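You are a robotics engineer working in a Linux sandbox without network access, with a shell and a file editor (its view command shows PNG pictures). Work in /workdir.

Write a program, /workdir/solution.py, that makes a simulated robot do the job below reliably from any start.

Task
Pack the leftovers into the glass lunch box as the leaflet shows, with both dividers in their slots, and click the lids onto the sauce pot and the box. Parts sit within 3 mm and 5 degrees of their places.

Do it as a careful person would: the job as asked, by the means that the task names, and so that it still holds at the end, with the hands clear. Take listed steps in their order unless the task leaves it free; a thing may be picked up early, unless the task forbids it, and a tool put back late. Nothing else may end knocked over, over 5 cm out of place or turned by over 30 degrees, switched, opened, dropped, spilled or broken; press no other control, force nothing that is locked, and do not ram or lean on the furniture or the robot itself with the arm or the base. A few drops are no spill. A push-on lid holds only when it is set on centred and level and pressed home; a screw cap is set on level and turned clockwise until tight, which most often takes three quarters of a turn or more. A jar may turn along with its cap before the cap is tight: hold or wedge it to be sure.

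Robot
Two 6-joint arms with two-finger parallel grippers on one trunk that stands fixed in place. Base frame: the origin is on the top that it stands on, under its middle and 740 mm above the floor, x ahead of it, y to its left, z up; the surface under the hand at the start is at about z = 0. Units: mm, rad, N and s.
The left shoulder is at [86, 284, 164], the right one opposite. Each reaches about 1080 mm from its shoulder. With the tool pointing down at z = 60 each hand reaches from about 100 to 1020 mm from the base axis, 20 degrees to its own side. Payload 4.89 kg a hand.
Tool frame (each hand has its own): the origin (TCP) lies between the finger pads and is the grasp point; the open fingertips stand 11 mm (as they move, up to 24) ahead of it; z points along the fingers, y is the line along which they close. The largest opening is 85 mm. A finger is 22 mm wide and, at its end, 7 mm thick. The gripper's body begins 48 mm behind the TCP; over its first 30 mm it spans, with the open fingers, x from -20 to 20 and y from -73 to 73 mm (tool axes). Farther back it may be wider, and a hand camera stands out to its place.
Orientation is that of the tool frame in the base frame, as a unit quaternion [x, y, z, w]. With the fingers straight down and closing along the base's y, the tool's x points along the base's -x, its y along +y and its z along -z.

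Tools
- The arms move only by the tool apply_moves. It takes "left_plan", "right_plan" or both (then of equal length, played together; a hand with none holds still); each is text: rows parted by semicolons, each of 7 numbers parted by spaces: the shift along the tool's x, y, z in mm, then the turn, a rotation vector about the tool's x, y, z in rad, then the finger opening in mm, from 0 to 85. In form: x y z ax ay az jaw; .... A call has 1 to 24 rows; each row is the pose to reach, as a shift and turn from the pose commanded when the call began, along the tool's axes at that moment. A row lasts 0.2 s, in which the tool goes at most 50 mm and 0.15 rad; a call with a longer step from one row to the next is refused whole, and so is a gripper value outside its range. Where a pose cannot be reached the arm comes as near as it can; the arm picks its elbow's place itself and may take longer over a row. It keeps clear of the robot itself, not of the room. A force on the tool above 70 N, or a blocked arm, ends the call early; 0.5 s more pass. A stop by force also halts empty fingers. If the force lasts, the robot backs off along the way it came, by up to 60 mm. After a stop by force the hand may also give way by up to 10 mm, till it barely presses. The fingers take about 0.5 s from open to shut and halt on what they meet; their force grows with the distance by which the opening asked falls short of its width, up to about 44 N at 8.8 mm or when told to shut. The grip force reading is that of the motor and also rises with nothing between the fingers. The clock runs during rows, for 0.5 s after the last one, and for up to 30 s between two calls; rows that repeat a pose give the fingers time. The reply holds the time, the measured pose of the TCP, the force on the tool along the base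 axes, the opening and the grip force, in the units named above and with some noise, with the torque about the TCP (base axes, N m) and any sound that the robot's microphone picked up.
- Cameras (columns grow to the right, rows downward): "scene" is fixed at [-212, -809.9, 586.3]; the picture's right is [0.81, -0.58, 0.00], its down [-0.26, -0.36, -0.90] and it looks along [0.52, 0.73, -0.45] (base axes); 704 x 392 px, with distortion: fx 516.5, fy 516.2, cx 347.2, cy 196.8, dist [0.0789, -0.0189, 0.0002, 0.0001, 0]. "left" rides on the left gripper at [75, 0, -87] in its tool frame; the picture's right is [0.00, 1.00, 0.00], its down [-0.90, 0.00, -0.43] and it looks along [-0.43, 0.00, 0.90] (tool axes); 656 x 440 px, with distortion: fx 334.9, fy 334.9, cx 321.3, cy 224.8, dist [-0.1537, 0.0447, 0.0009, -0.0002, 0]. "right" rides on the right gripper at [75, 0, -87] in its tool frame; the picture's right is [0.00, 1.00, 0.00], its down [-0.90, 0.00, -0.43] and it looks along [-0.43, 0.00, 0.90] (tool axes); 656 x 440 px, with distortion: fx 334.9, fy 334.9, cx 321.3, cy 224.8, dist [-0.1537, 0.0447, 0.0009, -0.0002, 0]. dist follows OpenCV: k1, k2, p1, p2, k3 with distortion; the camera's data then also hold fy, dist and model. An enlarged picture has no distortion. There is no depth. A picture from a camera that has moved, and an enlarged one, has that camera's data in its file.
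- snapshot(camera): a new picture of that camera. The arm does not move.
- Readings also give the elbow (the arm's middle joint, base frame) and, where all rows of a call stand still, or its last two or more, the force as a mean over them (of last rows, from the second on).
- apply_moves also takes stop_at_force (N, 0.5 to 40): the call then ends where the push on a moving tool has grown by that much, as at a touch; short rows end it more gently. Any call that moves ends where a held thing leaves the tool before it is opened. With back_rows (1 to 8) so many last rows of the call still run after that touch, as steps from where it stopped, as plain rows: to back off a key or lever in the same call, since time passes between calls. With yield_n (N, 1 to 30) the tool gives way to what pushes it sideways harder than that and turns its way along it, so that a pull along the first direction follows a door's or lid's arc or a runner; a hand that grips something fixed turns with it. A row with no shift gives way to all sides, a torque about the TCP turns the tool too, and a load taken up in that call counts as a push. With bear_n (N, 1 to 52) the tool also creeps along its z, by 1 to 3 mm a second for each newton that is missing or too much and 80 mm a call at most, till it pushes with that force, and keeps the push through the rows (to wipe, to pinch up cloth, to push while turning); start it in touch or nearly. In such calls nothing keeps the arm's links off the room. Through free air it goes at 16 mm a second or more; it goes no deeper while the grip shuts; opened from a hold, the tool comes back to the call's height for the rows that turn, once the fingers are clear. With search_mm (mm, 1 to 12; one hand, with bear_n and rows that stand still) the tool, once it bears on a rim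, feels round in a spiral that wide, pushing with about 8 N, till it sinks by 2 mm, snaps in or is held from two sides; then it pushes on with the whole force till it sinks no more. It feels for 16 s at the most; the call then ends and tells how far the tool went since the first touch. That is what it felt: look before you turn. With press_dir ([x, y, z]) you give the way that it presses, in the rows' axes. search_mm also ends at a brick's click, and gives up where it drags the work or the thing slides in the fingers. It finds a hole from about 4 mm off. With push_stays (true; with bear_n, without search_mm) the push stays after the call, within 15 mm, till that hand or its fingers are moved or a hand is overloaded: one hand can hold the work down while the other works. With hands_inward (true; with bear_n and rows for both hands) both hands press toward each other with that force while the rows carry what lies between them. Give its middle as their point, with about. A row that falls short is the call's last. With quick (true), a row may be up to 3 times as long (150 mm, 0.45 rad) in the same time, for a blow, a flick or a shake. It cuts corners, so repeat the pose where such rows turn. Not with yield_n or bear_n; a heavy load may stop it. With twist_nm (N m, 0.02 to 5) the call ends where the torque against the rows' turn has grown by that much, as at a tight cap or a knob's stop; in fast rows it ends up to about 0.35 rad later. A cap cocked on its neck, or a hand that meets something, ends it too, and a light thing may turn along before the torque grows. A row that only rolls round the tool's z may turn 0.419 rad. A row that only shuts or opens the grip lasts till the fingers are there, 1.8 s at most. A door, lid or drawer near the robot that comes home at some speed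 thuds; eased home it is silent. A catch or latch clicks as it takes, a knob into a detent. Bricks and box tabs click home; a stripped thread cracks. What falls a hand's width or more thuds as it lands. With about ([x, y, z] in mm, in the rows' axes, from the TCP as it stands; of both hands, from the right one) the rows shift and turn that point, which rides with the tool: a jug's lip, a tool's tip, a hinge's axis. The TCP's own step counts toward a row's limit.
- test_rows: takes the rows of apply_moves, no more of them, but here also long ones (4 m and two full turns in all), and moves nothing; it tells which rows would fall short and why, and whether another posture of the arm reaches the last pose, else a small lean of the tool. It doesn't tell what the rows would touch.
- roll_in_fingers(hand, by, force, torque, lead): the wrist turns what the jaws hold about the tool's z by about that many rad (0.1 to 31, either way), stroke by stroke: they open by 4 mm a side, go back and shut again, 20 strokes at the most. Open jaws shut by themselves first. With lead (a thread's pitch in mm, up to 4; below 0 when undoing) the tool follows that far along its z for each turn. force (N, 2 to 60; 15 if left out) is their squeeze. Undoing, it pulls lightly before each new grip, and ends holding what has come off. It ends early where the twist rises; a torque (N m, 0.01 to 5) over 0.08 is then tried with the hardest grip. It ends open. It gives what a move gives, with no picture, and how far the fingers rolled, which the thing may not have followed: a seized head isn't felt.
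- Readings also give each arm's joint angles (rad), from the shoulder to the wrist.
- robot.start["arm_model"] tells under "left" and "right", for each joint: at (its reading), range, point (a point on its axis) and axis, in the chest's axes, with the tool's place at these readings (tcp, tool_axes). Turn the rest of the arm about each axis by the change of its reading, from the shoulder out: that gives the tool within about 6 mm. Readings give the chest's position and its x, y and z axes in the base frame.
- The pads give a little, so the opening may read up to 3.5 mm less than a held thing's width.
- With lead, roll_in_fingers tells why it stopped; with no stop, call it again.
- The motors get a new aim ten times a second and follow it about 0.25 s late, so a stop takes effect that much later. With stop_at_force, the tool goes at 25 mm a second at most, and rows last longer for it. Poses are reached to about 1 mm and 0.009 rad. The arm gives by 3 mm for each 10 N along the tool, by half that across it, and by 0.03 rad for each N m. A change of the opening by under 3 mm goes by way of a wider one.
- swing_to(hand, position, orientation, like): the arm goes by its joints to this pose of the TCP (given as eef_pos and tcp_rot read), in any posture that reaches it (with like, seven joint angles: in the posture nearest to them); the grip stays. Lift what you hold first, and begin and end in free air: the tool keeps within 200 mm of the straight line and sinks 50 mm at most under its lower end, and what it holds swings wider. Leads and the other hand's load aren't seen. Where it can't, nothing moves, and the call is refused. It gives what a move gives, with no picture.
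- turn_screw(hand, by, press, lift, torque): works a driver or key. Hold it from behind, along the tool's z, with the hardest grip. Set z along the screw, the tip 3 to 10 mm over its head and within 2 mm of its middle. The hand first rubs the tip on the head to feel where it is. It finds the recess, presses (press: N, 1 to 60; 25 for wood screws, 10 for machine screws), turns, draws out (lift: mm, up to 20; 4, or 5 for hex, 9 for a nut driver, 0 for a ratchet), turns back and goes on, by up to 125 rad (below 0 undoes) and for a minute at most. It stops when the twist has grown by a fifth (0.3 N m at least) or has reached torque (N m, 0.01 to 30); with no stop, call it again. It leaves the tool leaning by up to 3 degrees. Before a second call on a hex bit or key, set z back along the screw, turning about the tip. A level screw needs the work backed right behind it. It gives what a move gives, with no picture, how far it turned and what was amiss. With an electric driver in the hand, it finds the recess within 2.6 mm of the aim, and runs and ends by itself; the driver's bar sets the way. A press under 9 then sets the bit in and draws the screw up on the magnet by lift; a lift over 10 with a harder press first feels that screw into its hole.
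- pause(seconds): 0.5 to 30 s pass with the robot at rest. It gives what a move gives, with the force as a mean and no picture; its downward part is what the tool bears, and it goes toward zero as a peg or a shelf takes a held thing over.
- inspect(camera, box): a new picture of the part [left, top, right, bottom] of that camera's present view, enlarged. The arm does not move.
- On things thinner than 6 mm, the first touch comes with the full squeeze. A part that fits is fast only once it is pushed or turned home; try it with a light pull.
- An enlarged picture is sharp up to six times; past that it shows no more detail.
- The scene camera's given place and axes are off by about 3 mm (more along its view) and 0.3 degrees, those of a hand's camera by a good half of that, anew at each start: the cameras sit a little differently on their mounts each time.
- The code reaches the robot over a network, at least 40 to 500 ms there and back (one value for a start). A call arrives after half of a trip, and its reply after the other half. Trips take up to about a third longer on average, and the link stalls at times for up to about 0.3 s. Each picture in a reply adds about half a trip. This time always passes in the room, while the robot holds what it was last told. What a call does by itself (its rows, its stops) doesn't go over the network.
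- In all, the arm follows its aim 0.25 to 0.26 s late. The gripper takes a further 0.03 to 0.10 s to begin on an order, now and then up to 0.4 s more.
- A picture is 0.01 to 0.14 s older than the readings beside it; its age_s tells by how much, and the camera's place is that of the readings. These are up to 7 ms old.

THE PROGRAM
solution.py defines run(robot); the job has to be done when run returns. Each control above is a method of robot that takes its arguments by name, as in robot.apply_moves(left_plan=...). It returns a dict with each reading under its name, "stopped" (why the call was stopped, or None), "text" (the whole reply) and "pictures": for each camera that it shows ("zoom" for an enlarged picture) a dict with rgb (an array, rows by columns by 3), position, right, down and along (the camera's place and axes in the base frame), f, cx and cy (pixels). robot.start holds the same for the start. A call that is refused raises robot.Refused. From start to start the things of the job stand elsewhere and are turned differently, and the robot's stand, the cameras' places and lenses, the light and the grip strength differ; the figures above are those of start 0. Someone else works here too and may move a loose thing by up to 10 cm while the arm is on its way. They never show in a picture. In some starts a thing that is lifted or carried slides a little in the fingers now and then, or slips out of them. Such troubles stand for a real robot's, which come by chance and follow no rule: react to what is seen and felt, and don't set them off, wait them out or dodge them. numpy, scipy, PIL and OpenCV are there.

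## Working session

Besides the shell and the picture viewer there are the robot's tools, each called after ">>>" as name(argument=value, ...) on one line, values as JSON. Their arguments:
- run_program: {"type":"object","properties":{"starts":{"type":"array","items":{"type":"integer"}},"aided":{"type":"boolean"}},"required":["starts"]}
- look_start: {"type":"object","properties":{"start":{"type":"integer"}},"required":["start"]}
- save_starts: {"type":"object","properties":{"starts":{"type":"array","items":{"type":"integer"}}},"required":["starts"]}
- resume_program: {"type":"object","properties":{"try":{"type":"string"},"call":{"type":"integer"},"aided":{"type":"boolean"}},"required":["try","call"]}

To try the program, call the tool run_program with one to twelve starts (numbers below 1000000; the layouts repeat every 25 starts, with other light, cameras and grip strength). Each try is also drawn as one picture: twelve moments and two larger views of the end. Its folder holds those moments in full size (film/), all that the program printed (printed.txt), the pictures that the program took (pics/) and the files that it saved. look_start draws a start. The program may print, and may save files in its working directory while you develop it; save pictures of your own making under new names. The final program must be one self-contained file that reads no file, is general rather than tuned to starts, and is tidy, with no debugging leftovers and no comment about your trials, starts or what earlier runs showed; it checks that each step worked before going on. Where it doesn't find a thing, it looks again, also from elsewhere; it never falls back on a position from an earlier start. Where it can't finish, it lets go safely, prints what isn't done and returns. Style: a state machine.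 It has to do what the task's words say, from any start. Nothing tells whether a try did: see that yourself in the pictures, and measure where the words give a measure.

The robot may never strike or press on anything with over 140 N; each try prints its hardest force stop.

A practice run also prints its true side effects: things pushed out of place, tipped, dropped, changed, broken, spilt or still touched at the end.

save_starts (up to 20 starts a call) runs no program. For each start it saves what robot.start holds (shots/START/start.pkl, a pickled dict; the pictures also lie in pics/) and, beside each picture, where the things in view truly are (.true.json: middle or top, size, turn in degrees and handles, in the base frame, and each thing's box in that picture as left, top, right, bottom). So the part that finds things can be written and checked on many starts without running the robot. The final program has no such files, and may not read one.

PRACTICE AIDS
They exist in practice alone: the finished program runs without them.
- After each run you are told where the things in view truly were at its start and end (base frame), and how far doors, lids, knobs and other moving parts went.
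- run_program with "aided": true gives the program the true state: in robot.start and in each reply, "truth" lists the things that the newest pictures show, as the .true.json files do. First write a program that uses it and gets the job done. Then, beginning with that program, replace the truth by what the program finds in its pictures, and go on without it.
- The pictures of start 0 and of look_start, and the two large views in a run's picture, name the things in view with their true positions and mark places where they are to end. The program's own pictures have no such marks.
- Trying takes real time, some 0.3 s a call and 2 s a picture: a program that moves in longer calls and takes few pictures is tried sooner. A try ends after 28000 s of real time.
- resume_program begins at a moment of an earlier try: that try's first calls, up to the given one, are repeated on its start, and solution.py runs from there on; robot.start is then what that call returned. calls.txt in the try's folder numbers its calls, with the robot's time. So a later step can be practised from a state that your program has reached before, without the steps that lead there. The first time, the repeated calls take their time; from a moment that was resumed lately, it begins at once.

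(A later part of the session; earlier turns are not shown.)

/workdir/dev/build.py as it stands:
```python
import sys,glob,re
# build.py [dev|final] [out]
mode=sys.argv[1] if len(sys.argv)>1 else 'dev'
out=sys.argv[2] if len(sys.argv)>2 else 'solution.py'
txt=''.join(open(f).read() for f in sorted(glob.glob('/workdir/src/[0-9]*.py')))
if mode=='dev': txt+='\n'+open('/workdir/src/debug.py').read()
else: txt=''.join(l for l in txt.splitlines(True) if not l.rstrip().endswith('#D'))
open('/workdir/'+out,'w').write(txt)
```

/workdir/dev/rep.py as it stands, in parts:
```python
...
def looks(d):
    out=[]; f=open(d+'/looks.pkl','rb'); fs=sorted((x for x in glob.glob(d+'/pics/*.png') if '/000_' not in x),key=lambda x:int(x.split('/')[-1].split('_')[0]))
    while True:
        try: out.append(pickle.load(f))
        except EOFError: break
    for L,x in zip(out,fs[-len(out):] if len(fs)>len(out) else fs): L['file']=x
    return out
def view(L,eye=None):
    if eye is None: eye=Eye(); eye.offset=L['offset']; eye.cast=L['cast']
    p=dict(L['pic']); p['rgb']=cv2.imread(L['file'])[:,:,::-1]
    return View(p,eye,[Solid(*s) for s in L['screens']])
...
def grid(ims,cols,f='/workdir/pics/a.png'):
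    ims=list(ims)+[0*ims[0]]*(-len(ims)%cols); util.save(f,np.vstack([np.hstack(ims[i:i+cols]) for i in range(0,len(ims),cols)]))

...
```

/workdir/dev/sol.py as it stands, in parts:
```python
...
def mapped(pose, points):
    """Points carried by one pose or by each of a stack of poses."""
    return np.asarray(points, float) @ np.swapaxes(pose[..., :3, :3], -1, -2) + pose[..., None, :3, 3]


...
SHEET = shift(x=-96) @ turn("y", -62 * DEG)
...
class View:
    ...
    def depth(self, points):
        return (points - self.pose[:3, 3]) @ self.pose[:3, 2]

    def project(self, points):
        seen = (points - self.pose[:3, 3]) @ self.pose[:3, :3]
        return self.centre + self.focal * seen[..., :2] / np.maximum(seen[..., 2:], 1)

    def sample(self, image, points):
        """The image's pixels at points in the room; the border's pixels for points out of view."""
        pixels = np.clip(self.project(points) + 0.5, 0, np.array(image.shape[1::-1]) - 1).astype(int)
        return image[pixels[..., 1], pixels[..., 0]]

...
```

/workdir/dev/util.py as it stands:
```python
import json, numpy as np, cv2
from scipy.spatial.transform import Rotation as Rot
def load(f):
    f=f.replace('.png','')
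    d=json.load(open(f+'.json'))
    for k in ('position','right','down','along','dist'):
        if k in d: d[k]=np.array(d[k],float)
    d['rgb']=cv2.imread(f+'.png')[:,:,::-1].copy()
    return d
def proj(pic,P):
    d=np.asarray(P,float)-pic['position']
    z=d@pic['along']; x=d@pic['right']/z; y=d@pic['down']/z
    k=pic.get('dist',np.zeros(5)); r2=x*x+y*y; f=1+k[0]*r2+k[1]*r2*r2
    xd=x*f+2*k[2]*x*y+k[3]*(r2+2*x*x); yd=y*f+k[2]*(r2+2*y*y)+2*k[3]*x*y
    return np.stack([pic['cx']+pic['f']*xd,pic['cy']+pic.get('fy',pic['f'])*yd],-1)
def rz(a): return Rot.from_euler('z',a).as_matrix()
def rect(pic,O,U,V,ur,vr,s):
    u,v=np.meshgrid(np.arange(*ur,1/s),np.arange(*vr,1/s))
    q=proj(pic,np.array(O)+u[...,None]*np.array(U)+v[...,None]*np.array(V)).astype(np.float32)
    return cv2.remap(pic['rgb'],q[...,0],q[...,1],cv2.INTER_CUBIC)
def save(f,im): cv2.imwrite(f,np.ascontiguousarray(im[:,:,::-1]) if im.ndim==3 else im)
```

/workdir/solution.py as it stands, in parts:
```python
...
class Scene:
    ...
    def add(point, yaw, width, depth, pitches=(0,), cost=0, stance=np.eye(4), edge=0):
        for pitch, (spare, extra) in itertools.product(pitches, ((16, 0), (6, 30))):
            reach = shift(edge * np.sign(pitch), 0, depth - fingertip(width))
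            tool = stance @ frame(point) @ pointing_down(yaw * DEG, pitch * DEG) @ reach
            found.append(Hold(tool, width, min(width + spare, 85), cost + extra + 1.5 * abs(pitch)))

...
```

```bash
cd /workdir; cat src/2_vision.py
```

```text
# ---------------------------------------------------------------------------------------------- seeing

TABLE_X, TABLE_Y = np.arange(-30, 720, 5), np.arange(-555, 720, 5)
HUES = {Colour.GLASS: (135, 205, 0.042), Colour.TEAL: (150, 188, 0.2), Colour.RED: (-25, 13, 0.1),
        Colour.BROWN: (13, 40, 0.17), Colour.WOOD: (40, 78, 0.2), Colour.YELLOW: (45, 78, 0.48)}
TINTS = {Colour.GLASS: (-1, 0.6, 0.4), Colour.TEAL: (-1, 0.6, 0.4), Colour.RED: (1, -1.4, 0.4),
         Colour.YELLOW: (0.7, 0.3, -1), Colour.BROWN: (1, -0.4, -0.6)}
COOL, WARM = (Colour.GLASS, Colour.TEAL), (Colour.RED, Colour.YELLOW, Colour.BROWN, Colour.WOOD)
ROUGHNESS = {MEATBALL: 1.0, CORNBREAD: 0.5}


class Eye:
    """What is learnt about a hand's camera: how it sits on its mount and how it renders the plain table."""

    def __init__(self):
        self.offset, self.cast = np.eye(4), np.ones(3, np.float32)

    def balance(self, views):
        spots = np.array(list(itertools.product(range(150, 500, 8), range(-400, 400, 8), [0])), float)
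        samples = np.concatenate([view.sample(view.rgb, spots)[view.sample(view.clear, spots) > 0] for view in views])
        shades = np.log((samples + 4) / (samples[:, 1:2] + 4))
        middle = np.median(shades, axis=0)
        for reach in (0.06, 0.04, 0.04):
            middle = np.median(shades[length(shades - middle) < reach], axis=0)
        self.cast = np.exp(middle).astype(np.float32)


class View:
    """One picture freed of its lens distortion. screens are the parts of the robot that may hide things in it."""

    def __init__(self, picture, eye, screens):
        self.eye, self.screens, self.focal = eye, screens, picture["f"]
        axes = np.column_stack([picture["right"], picture["down"], picture["along"]])
        self.mount = frame(picture["position"], Rotation.from_matrix(axes).as_matrix())
        border = np.array([48, 32]) * ("dist" in picture)
        column, row = picture["cx"] - 0.5, picture["cy"] - 0.5
        self.centre = (column, row) + border
        lens = np.array([[self.focal, 0, column], [0, picture.get("fy", self.focal), row], [0, 0, 1]])
        ideal = np.array([[self.focal, 0, self.centre[0]], [0, self.focal, self.centre[1]], [0, 0, 1]])
        raw = np.asarray(picture["rgb"], np.float32)
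        size = tuple(int(side) for side in raw.shape[1::-1] + 2 * border)
        warp = cv2.initUndistortRectifyMap(lens, np.asarray(picture.get("dist", np.zeros(5)), float), None, ideal,
                                           size, cv2.CV_32FC1)
        self.rgb = cv2.GaussianBlur(cv2.remap(raw, *warp, cv2.INTER_LINEAR), (0, 0), 0.7)
        inside = cv2.remap(np.ones(raw.shape[:2], np.uint8), *warp, cv2.INTER_NEAREST)
        self.clear = cv2.erode(inside, np.ones((7, 7), np.uint8), borderValue=0)
        for solid in screens:
            self.blank(self.clear, solid.skin(60), 6)
        self.unclaimed, self.slack = self.clear.copy(), 0.25

    @property
    def pose(self):
        return self.mount @ self.eye.offset

    def depth(self, points):
        return (points - self.pose[:3, 3]) @ self.pose[:3, 2]

    def project(self, points):
        seen = (points - self.pose[:3, 3]) @ self.pose[:3, :3]
        return self.centre + self.focal * seen[..., :2] / np.maximum(seen[..., 2:], 1)

    def sample(self, image, points):
        """The image's pixels at points in the room; the border's pixels for points out of view."""
        pixels = np.clip(self.project(points) + 0.5, 0, np.array(image.shape[1::-1]) - 1).astype(int)
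        return image[pixels[..., 1], pixels[..., 0]]

    def blank(self, mask, points, margin):
        points = points[self.depth(points) > 20]
        if len(points) > 2:
            outline = cv2.convexHull(np.round(self.project(points)).astype(np.int32))
            cv2.fillConvexPoly(mask, outline, 0)
            cv2.polylines(mask, [outline], True, 0, 2 * margin)

    def claim(self, thing):
        """Marks the pixels of a thing as explained, so that nothing else is found in them."""
        if thing.kind is LEAFLET:
            self.blank(self.unclaimed, thing.solids()[0].skin(60), 2)
            return
        unlike = self.unclaimed & np.isin(self.colours, WARM if thing.kind.colour in COOL else Colour.TEAL)
        self.blank(self.unclaimed, mapped(thing.pose, thing.kind.hulls[0]), 2)
        self.unclaimed |= unlike

    def colours(self):
        """Each pixel's colour, told by its hue, which glare leaves as it is."""
        rgb = self.rgb / self.eye.cast
        rgb = np.where(np.ptp(rgb, axis=2, keepdims=True) < 16, cv2.blur(rgb, (3, 3)), rgb)
        hue = (np.arctan2(rgb[..., 1] - rgb[..., 2], rgb[..., 0] - rgb[..., 1]) / DEG + 90) % 360 - 90
        value = rgb.max(2)
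        strength = np.ptp(rgb, axis=2) / (value + 8)
        colours = np.full(hue.shape, Colour.PLAIN, np.uint8)
        colours[(value < 0.3 * np.percentile(value[self.clear > 0], 80)) | (strength > 0.2)] = Colour.OTHER
        for colour, (lowest, highest, least) in HUES.items():
            colours[(hue > lowest) & (hue <= highest) & (strength > least)] = colour
        return colours

    def evidence(self, colour):
        """Per pixel: 1 for that colour, -1 for background, near 0 for what might hide it."""
        weights = np.full(len(Colour), -0.1, np.float32)
        weights[[Colour.PLAIN, Colour.GLASS]] = -1
        weights[colour] = 1
        return cv2.blur(weights[self.colours], (3, 3)) * self.unclaimed


def silhouettes(view, kind, pose):
    """The convex outlines that bound a thing's colour in a view: corner pixels, corners in the room, side normals."""
    outlines = []
    for part in [kind.hulls[0]] + ([] if kind.window is None else [kind.window]):
        points = mapped(pose, part)
        pixels = view.project(points)
        order = cv2.convexHull(pixels.astype(np.float32), returnPoints=False)[:, 0]
        sides = np.roll(pixels[order], -1, axis=0) - pixels[order]
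        outlines.append((pixels[order], points[order], unit(sides[:, ::-1] * (1, -1))))
    return outlines


def beyond(outlines, pixels):
    """How many pixels each point lies outside the outlines."""
    return np.max([(pixels @ normals.T - np.sum(corners * normals, 1)).max(1) for corners, _, normals in outlines], 0)


class Trace:
    """The edge points of a thing that a view shows within reach of where a pose puts them."""

    def __init__(self, view, kind, pose, reach, screens):
        self.view, self.kind, self.pixels, self.weights, self.expected = view, kind, np.zeros((0, 2)), 1, 0
        self.scale = view.depth(pose[:3, 3]) / view.focal
        if view.depth(mapped(pose, kind.hulls[0])).min() < 20 or not np.any(kind.in_sight(pose, view.pose[:3, 3])):
            return
        outlines = silhouettes(view, kind, pose)
        points, normals = (np.concatenate(part) for part in zip(*map(self.stations, outlines)))
        keep = (view.sample(view.clear, points) > 0) & (beyond(outlines, view.project(points)) < 0.2)
        for solid in [*view.screens, *screens]:
            keep &= ~solid.hides(view.pose[:3, 3], points, 0.5)
        if keep.any():
            self.scan(view.project(points[keep]), normals[keep], min(max(reach / self.scale, 2.5), 80))

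    @staticmethod
    def stations(outline):
        corners, points, normals = outline
        ends = np.concatenate([[0], np.cumsum(length(np.roll(corners, -1, axis=0) - corners))])
        count = int(np.clip(ends[-1] / 2, 24, 240))
        place = np.interp((np.arange(count) + 0.5) / count * ends[-1], ends, np.arange(len(ends)))
        side = np.minimum(place.astype(int), len(corners) - 1)
        return points[side] + (np.roll(points, -1, axis=0) - points)[side] * (place - side)[:, None], normals[side]

    def scan(self, starts, normals, reach):
        view, colour = self.view, self.kind.colour
        steps = np.arange(-round(2 * reach) - 8, round(2 * reach) + 9) / 2
        lines = (starts[:, None] + normals[:, None] * steps[:, None]).astype(np.float32)
        aside = normals[:, None, ::-1].astype(np.float32) * np.float32((1, -1))

        def along(image):
            image = image.astype(np.float32)
            return np.mean([cv2.remap(image, lines + k * aside, None, cv2.INTER_LINEAR) for k in (-1, 0, 1)], 0)

        rgb = along(view.rgb) / view.eye.cast
        tint = rgb @ TINTS[colour]
        strength = ndimage.uniform_filter1d(tint / (rgb.max(2) + 8), 3)
        member = along(np.isin(view.colours, COOL if colour in COOL else colour))
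        inner = ndimage.maximum_filter1d(strength * (member > 0.6), 9, origin=4)
        outer = ndimage.minimum_filter1d(strength, 9, origin=-4)
        slope = -ndimage.gaussian_filter1d(strength, 1.2, order=1)
        peak = (slope >= np.roll(slope, 1, 1)) & (slope > np.roll(slope, -1, 1)) & (np.abs(steps) <= reach)
        ends = (inner - outer > (0.035 if colour is Colour.GLASS else 0.08)) & (outer < 0.6 * inner)
        merit = slope * (peak & ends & (along(view.clear) > 0.99)) * np.exp(-0.5 * (steps / reach) ** 2)
        rows = np.flatnonzero(merit.max(1) > 0)
        best = merit[rows].argmax(1)
        across = tint[rows[:, None], best[:, None] + np.arange(-3, 6)]
        filled = (across - across[:, -1:]) / np.maximum(across[:, :1] - across[:, -1:], 1)
        offsets = steps[best] - 1.9 + np.clip(filled, 0, 1).sum(1) / 2
        self.pixels = starts[rows] + normals[rows] * offsets[:, None]
        self.weights = 0.5 / np.sqrt(1 + np.sum(normals[rows] @ normals[rows].T > 0.9, axis=1) / 8)
        bare = along(view.colours == colour)[:, np.abs(steps + 2.5) <= 0.5].min(1) < 0.3
        bare[rows] = False
        self.expected = len(rows) + np.count_nonzero(bare)

    def misfit(self, pose):
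        """Distances of the edge points from the outline, in units of their usual scatter."""
        if not len(self.pixels):
            return np.zeros(0)
        scatter = np.hypot(0.4, max(ROUGHNESS.get(self.kind, 0), self.view.slack) / self.scale)
        return beyond(silhouettes(self.view, self.kind, pose), self.pixels) / scatter

    def residuals(self, pose):
        """The points along one side err together, so they share their weight."""
        return self.weights * tempered(self.misfit(pose))


def tempered(misfit):
    """Residuals whose squares sum to a loss that allows for outliers."""
    return 2 * np.sign(misfit) * np.sqrt(np.log1p(misfit ** 2 / 4))


def refine(kind, guess, views, doubt, screens=(), axes=np.eye(3), reach=10):
    """Fits a thing's outline to the views. doubt holds the spreads of its shifts and turns along the axes.

    Returns the pose and the share of the visible outline that agrees with it, or None if too little is visible.
    """
    doubt = np.asarray(doubt, float)
    basis = np.diag(doubt)[doubt > 0]
    change = np.zeros(len(basis))

    def pose_at(values):
        return displaced(guess, values @ basis, axes)

    for span in (reach, reach / 2, 2.5, 2):
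        traces = [Trace(view, kind, pose_at(change), span + ROUGHNESS.get(kind, 0), screens) for view in views]
        if sum(trace.expected for trace in traces) < 16:
            return guess, None

        def residuals(values):
            pose = pose_at(values)
            return np.concatenate([tempered(values), *(trace.residuals(pose) for trace in traces)])

        change = least_squares(residuals, change, method="lm", max_nfev=100, xtol=1e-4, ftol=1e-4).x
    agreeing = sum(np.count_nonzero(np.abs(trace.misfit(pose_at(change))) < 2.5) for trace in traces)
    return pose_at(change), agreeing / sum(trace.expected for trace in traces)


class Search:
    """Looks for the pose in which a kind of thing covers most of its colour in the views.

    It looks all over the table, or within reach of a pose.
    """

    def __init__(self, kind, views, around=np.eye(4), reach=np.inf):
        self.kind, self.views, self.around, self.reach = kind, views, around, reach
        self.maps = [view.evidence(kind.colour) for view in views]
        self.dice = np.random.default_rng(0)

    def cover(self, poses):
        """For each pose, the areas of its silhouettes that fall on its colour and on background."""
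        points, normals = self.kind.patches
        points, normals = mapped(poses, points), normals @ np.swapaxes(poses[:, :3, :3], 1, 2)
        hit, miss = np.zeros((2, len(poses)))
        for view, evidence in zip(self.views, self.maps):
            if view.sample(view.clear, points[::8, ::8]).any():
                depth = np.maximum(view.depth(points), 20)
                facing = np.abs(np.einsum("nmd,nmd->nm", normals, points - view.pose[:3, 3]))
                facing *= self.kind.in_sight(poses, view.pose[:3, 3])
                votes = view.sample(evidence, points) * facing / depth ** 3 * depth.mean() ** 2 / 2
                hit, miss = hit + np.maximum(votes, 0).sum(1), miss - np.minimum(votes, 0).sum(1)
        return hit, miss

    def seeds(self, count=5):
        """The places where the views agree best on the colour."""
        points, normals = self.kind.patches
        middle = points.mean(0)
        grid = np.stack(np.meshgrid(TABLE_X, TABLE_Y, [self.kind.rest + middle[2]], indexing="ij"), -1)[:, :, 0]
        votes = sum(np.maximum(view.sample(evidence, grid), -0.2) for view, evidence in zip(self.views, self.maps))
        votes = ndimage.gaussian_filter(np.maximum(votes, 0), np.sqrt(length(normals).sum()) / 40)
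        votes[length(grid - self.around[:3, 3]) > self.reach] = 0
        peaks = np.argwhere((votes == ndimage.maximum_filter(votes, 7)) & (votes > 0.1))
        peaks = sorted(map(tuple, peaks), key=lambda peak: -votes[peak])[:count]
        return [frame(grid[peak] - middle) for peak in peaks]

    def anneal(self, poses, spread, rounds):
        spread = np.asarray(spread, float)
        for _ in range(rounds):
            hit, miss = self.cover(poses)
            elite = poses[np.argsort(miss - hit)[:16]]
            spread = spread * 0.08 ** (1 / rounds)
            offspring = displaced(np.repeat(elite, 8, axis=0), self.dice.normal(size=(8 * len(elite), 6)) * spread)
            poses = np.concatenate([elite, offspring])
        return poses[0]

    def scattered(self, pose, spread, count):
        return displaced(pose, self.dice.uniform(-1, 1, (count, 6)) * spread)

    def candidates(self, any_way_up):
        size = self.kind.radius
        for seed in self.seeds():
            if self.kind is LEAFLET:
                yield self.anneal(self.scattered(seed, (25, 180, 0, 0, 0, 0.2), 600), (10, 15, 0, 0, 0, 0.06), 8)
                continue
            rise = 3 * (any_way_up or self.kind in (MEATBALL, CORNBREAD))
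            for stance in STANCES[:1 + any_way_up]:
                racked = self.kind is DIVIDER and stance is STANCES[0]
                start = shift(*seed[:2, 3], BOX_FLOOR * racked - self.kind.underside(stance)) @ stance
                yield self.anneal(self.scattered(start, (size / 4 + 12 * any_way_up,) * 2 + (0, 0, 0, np.pi), 400),
                                  (size / 6, size / 6, rise, 0, 0, 0.2), 8)
            if any_way_up:
                poses = self.scattered(shift(z=15) @ seed, (size / 2, size / 2, 35, 0, 0, 0), 2000)
                poses[:, :3, :3] = Rotation.random(len(poses), self.dice).as_matrix()
                yield self.anneal(poses, (size / 5, size / 5, size / 4, 0.3, 0.3, 0.3), 20)

    def best(self, any_way_up=False):
        """The most convincing poses, best first."""
        typical = length(self.kind.patches[1]).sum() / 4
        rated = []
        for pose in self.candidates(any_way_up):
            (hit,), (miss,) = self.cover(pose[None])
            if hit > 0.5 * typical and hit > 2 * miss:
                rated.append((hit - miss, pose))
            log('   cand', self.kind.name, pose[:3, 3].round(), round(hit / typical, 2), round(miss / typical, 2), level=2)  #D
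        rated.sort(key=lambda entry: -entry[0])
        return [pose for merit, pose in rated if merit > 0.8 * rated[0][0]]


def is_flipped(lid, views):
    """Whether the pot lid's hollow side, whose shade changes toward the rim, is where that pose has its top."""
    face = mapped(lid @ turn("z", np.arange(0, 360, 10) * DEG), [(out, 0, 0) for out in range(11, 24, 2)])
    vote = 0
    for view in views:
        facing = unit(view.pose[:3, 3] - lid[:3, 3]) @ lid[:3, 2]
        points = face + np.sign(facing) * POT_LID.rest * lid[:3, 2]
        if abs(facing) > 0.3 and np.mean(view.sample(view.colours, points) == Colour.RED) > 0.8:
            shade = np.log(view.sample(view.rgb[..., 0], points) + 4)
            vote += facing * (np.abs(np.diff(shade)).sum(1).mean() - 0.33)
    return vote > 0


def table_map(view, image, height, xs, ys):
    """An image of a view laid onto a level plane, with the mask of where that is valid."""
    grid = np.stack(np.meshgrid(xs, ys, [height], indexing="ij"), -1)[:, :, 0]
    pixels = view.project(grid).astype(np.float32)
    valid = cv2.erode(view.sample(view.unclaimed, grid), np.ones((5, 5), np.uint8))
    return cv2.remap(image, pixels, None, cv2.INTER_LINEAR), valid


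def find_plate(views):
    """The plate is as pale as the table, so it is found by the circle of its rim."""
    xs, ys = np.arange(-60, 760, 2.), np.arange(-600, 760, 2.)
    around = np.stack(np.meshgrid(*[np.arange(-112, 113, 2.)] * 2, indexing="ij"), -1)
    rim = np.exp(-0.5 * ((length(around) - 105) / 1.5) ** 2)
    rim = rim / rim.sum() * np.exp(2j * heading(around))
    edges, seen = 0, 0
    for view in views:
        shade, valid = table_map(view, np.log(view.rgb[..., 1] + 4), 2 * PLATE.rest, xs, ys)
        slope = np.gradient(shade, axis=0) + 1j * np.gradient(shade, axis=1)
        edges, seen = edges + valid * slope ** 2 / (np.abs(slope) ** 2 + 0.02 ** 2), seen + valid
    edges = edges / np.maximum(seen, 2)
    votes = cv2.filter2D(edges.real, -1, rim.real) + cv2.filter2D(edges.imag, -1, rim.imag)
    row, column = np.unravel_index(votes.argmax(), votes.shape)
    log('   plate', votes.max().round(2), level=2)  #D
    return shift(xs[row], ys[column], PLATE.rest) if votes.max() > 0.3 else None


def find_wall(views, facing, extent):
    """The wall behind the table's edge in a direction, found by the dark seam along that edge."""
    outward, sideways = np.arange(480, 900, 2.), np.arange(*extent, 4.)
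    best, wall = 0.01, None
    for yaw in facing + np.arange(-6, 6.1, 0.5) * DEG:
        grid = mapped(turn("z", yaw), np.stack(np.meshgrid(outward, sideways, [0], indexing="ij"), -1)[:, :, 0])
        fall, seen = 0, 0
        for view in views:
            shade = np.log(view.sample(view.rgb[..., 2], grid) + 4)
            valid = cv2.erode(view.sample(view.unclaimed, grid), np.ones((7, 1), np.uint8))
            fall = fall + (valid * np.clip(-ndimage.gaussian_filter1d(shade, 1, axis=0, order=1), -0.04, 0.04)).sum(1)
            seen = seen + valid.sum(1)
        fall = fall / np.maximum(seen, 100)
        if fall.max() > best:
            best, wall = fall.max(), turn("z", yaw) @ shift(outward[fall.argmax()])
    log('   wall', round(best, 3), wall is not None and (length(wall[:3, 3]), heading(wall[:3, 0]) / DEG), level=2)  #D
    return None if wall is None else Solid(wall @ shift(200), (200, 2000, 2000))


def calibrate(eyes, box_pose, views, screens):
    """Finds how the cameras sit on their mounts, and where the box is, from views of it from several sides."""
    spread = np.array([1.4, 1.4, 2.8, 0.0025, 0.0025, 0.0025])
    values = np.zeros(3 + 6 * len(eyes))

    def adopt(values):
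        for eye, error in zip(eyes, values[3:].reshape(-1, 6)):
            eye.offset = twist(error * spread)
        return displaced(box_pose, np.array([5 * values[0], 5 * values[1], 0, 0, 0, 0.05 * values[2]]))

    for reach in (8, 3, 2):
        traces = [Trace(view, BOX, adopt(values), reach, screens) for view in views]

        def residuals(values):
            pose = adopt(values)
            return np.concatenate([values, *(trace.residuals(pose) for trace in traces)])

        values = least_squares(residuals, values, method="lm", max_nfev=200, xtol=1e-4, ftol=1e-5).x
    return adopt(values)
```

```bash
cd /workdir; python3 dev/build.py dev dev/sol.py; cat > dev/leaf.py <<'E'
from rep import *
ds=[f'/workdir/runs/030_start{s}' for s in range(100,112)]+['/workdir/runs/023_start62','/workdir/runs/023_start63','/workdir/runs/023_start64']
ims=[]
for d in ds:
    Ls=looks(d)
    pose=[p for n,p in Ls[-1]['things'] if n=='leaflet'][0]
    g=np.stack(np.meshgrid(np.linspace(305,-5,250),np.linspace(215,-215,340),[0],indexing='ij'),-1)[:,:,0]
    P=mapped(pose@SHEET,g.reshape(-1,3)).reshape(250,340,3)
    best=None
    for L in Ls[:8]:
        v=view(L); c=v.sample(v.clear,P).mean()*(v.depth(P).min()>20)
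        if best is None or c>best[0]: best=c,v
    v=best[1]
    ims.append(cv2.remap(v.rgb,v.project(P).astype(np.float32),None,cv2.INTER_LINEAR).clip(0,255).astype(np.uint8))
grid(ims,4)
E
cd dev; python3 leaf.py
```

```text
(no output)
```

View /workdir/pics/a.png

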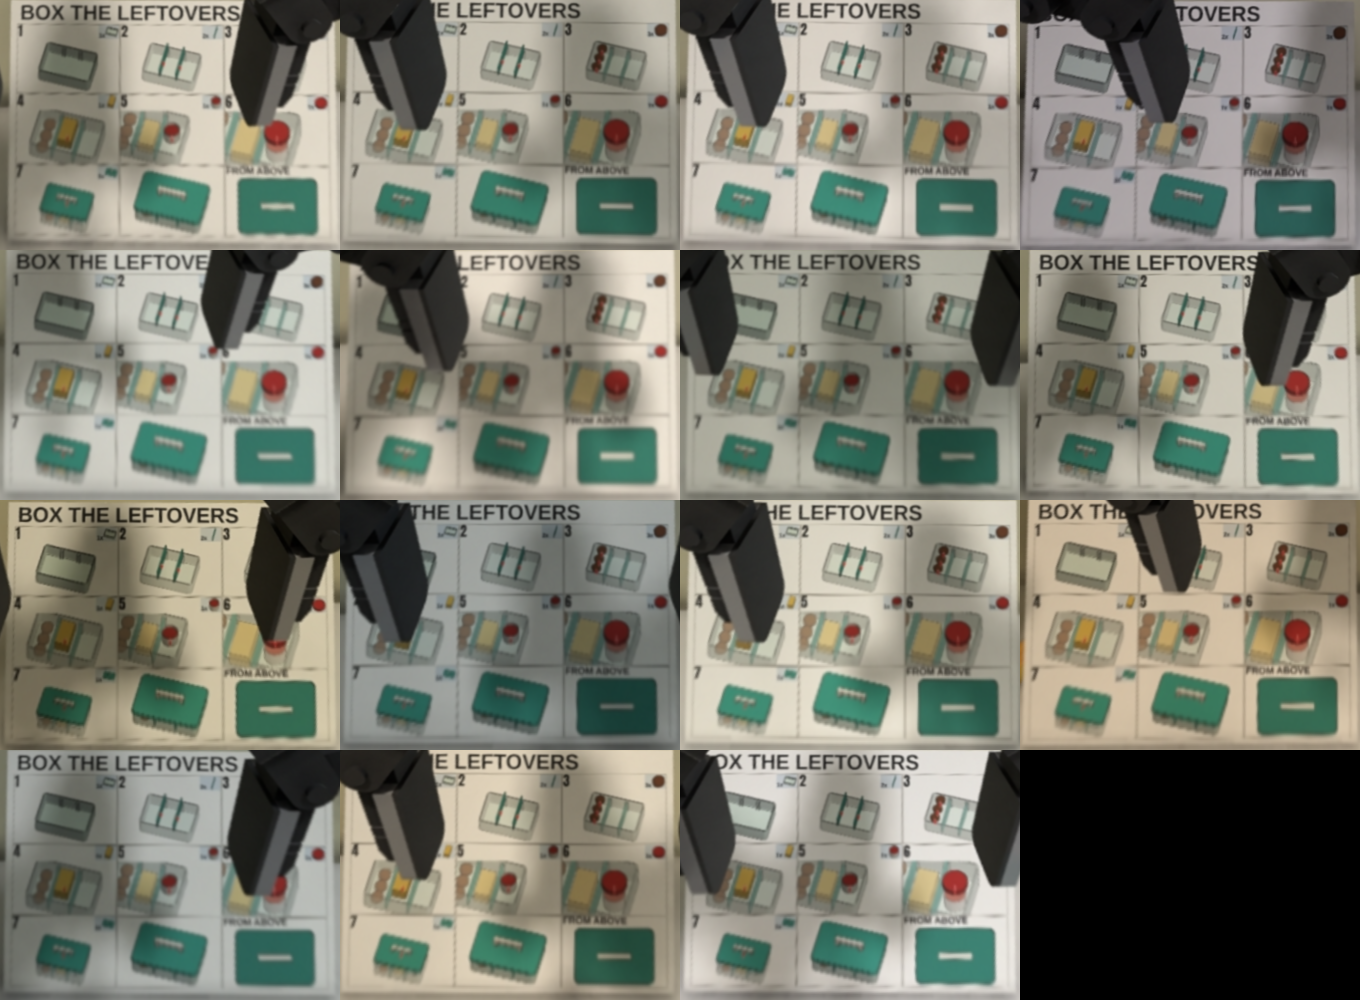

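```bash
cd /workdir; python3 dev/build.py final; python3 -m py_compile solution.py && wc solution.py; awk 'length>120{print FILENAME": "FNR": "length}' solution.py; grep -nE "log\(|log_|DBG|#D|Spy|truth|open\(|pickle" solution.py | grep -v "np.log"; cat > dev/unused.py <<'E'
import ast,re,collections
src=open('/workdir/solution.py').read(); t=ast.parse(src)
words=collections.Counter(re.findall(r'[A-Za-z_]\w*',src))
names=set()
for n in ast.walk(t):
    if isinstance(n,(ast.FunctionDef,ast.ClassDef)): names.add(n.name)
    if isinstance(n,ast.Name) and isinstance(n.ctx,ast.Store): names.add(n.id)
    if isinstance(n,ast.Attribute) and isinstance(n.ctx,ast.Store): names.add(n.attr)
    if isinstance(n,ast.alias): names.add((n.asname or n.name).split('.')[0])
print('once:',sorted(n for n in names if words[n]<2))
for f in ast.walk(t):
    if isinstance(f,ast.FunctionDef):
        st={n.id for n in ast.walk(f) if isinstance(n,ast.Name) and isinstance(n.ctx,ast.Store)}|{a.arg for a in f.args.args}
        ld={n.id for n in ast.walk(f) if isinstance(n,ast.Name) and isinstance(n.ctx,ast.Load)}
        u=st-ld-{'_','self','cls'}
        if u: print(f.name,u)
import builtins
glob={n.name for n in t.body if isinstance(n,(ast.FunctionDef,ast.ClassDef))}|{x.id for n in t.body if isinstance(n,ast.Assign) for x in ast.walk(n) if isinstance(x,ast.Name) and isinstance(x.ctx,ast.Store)}|{(a.asname or a.name) for n in t.body if isinstance(n,(ast.Import,ast.ImportFrom)) for a in n.names}|set(dir(builtins))
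tops=[f for n in t.body for f in ([n] if isinstance(n,ast.FunctionDef) else n.body if isinstance(n,ast.ClassDef) else []) if isinstance(f,ast.FunctionDef)]
for f in tops:
    st={n.id for n in ast.walk(f) if isinstance(n,ast.Name) and isinstance(n.ctx,ast.Store)}|{a.arg for a in ast.walk(f) if isinstance(a,ast.arg)}|{g.name for g in ast.walk(f) if isinstance(g,ast.FunctionDef)}
    u={n.id for n in ast.walk(f) if isinstance(n,ast.Name) and isinstance(n.ctx,ast.Load)}-st-glob
    if u: print('undefined',f.name,u)
E
python3 dev/unused.py; tail -5 solution.py
```

```text
  1972  11850 100716 solution.py
once: ['adjust', 'carry', 'check', 'choose', 'click', 'finish', 'hand_over', 'nudge', 'recover', 'review', 'set_aside', 'set_in', 'study']
undefined run {'trouble'}
undefined finish {'trouble'}
        raise Trouble(f"the {parts[0].kind.name} is not seen in its place")


def run(robot):
    Job(robot).run()
```

```bash
cd /workdir; cp solution.py old/final_v1.py; python3 dev/build.py dev; grep -n "^BALL_DRILL\|^DRILL" solution.py
```

```text
2045:DRILL = None
2079:BALL_DRILL = False
```

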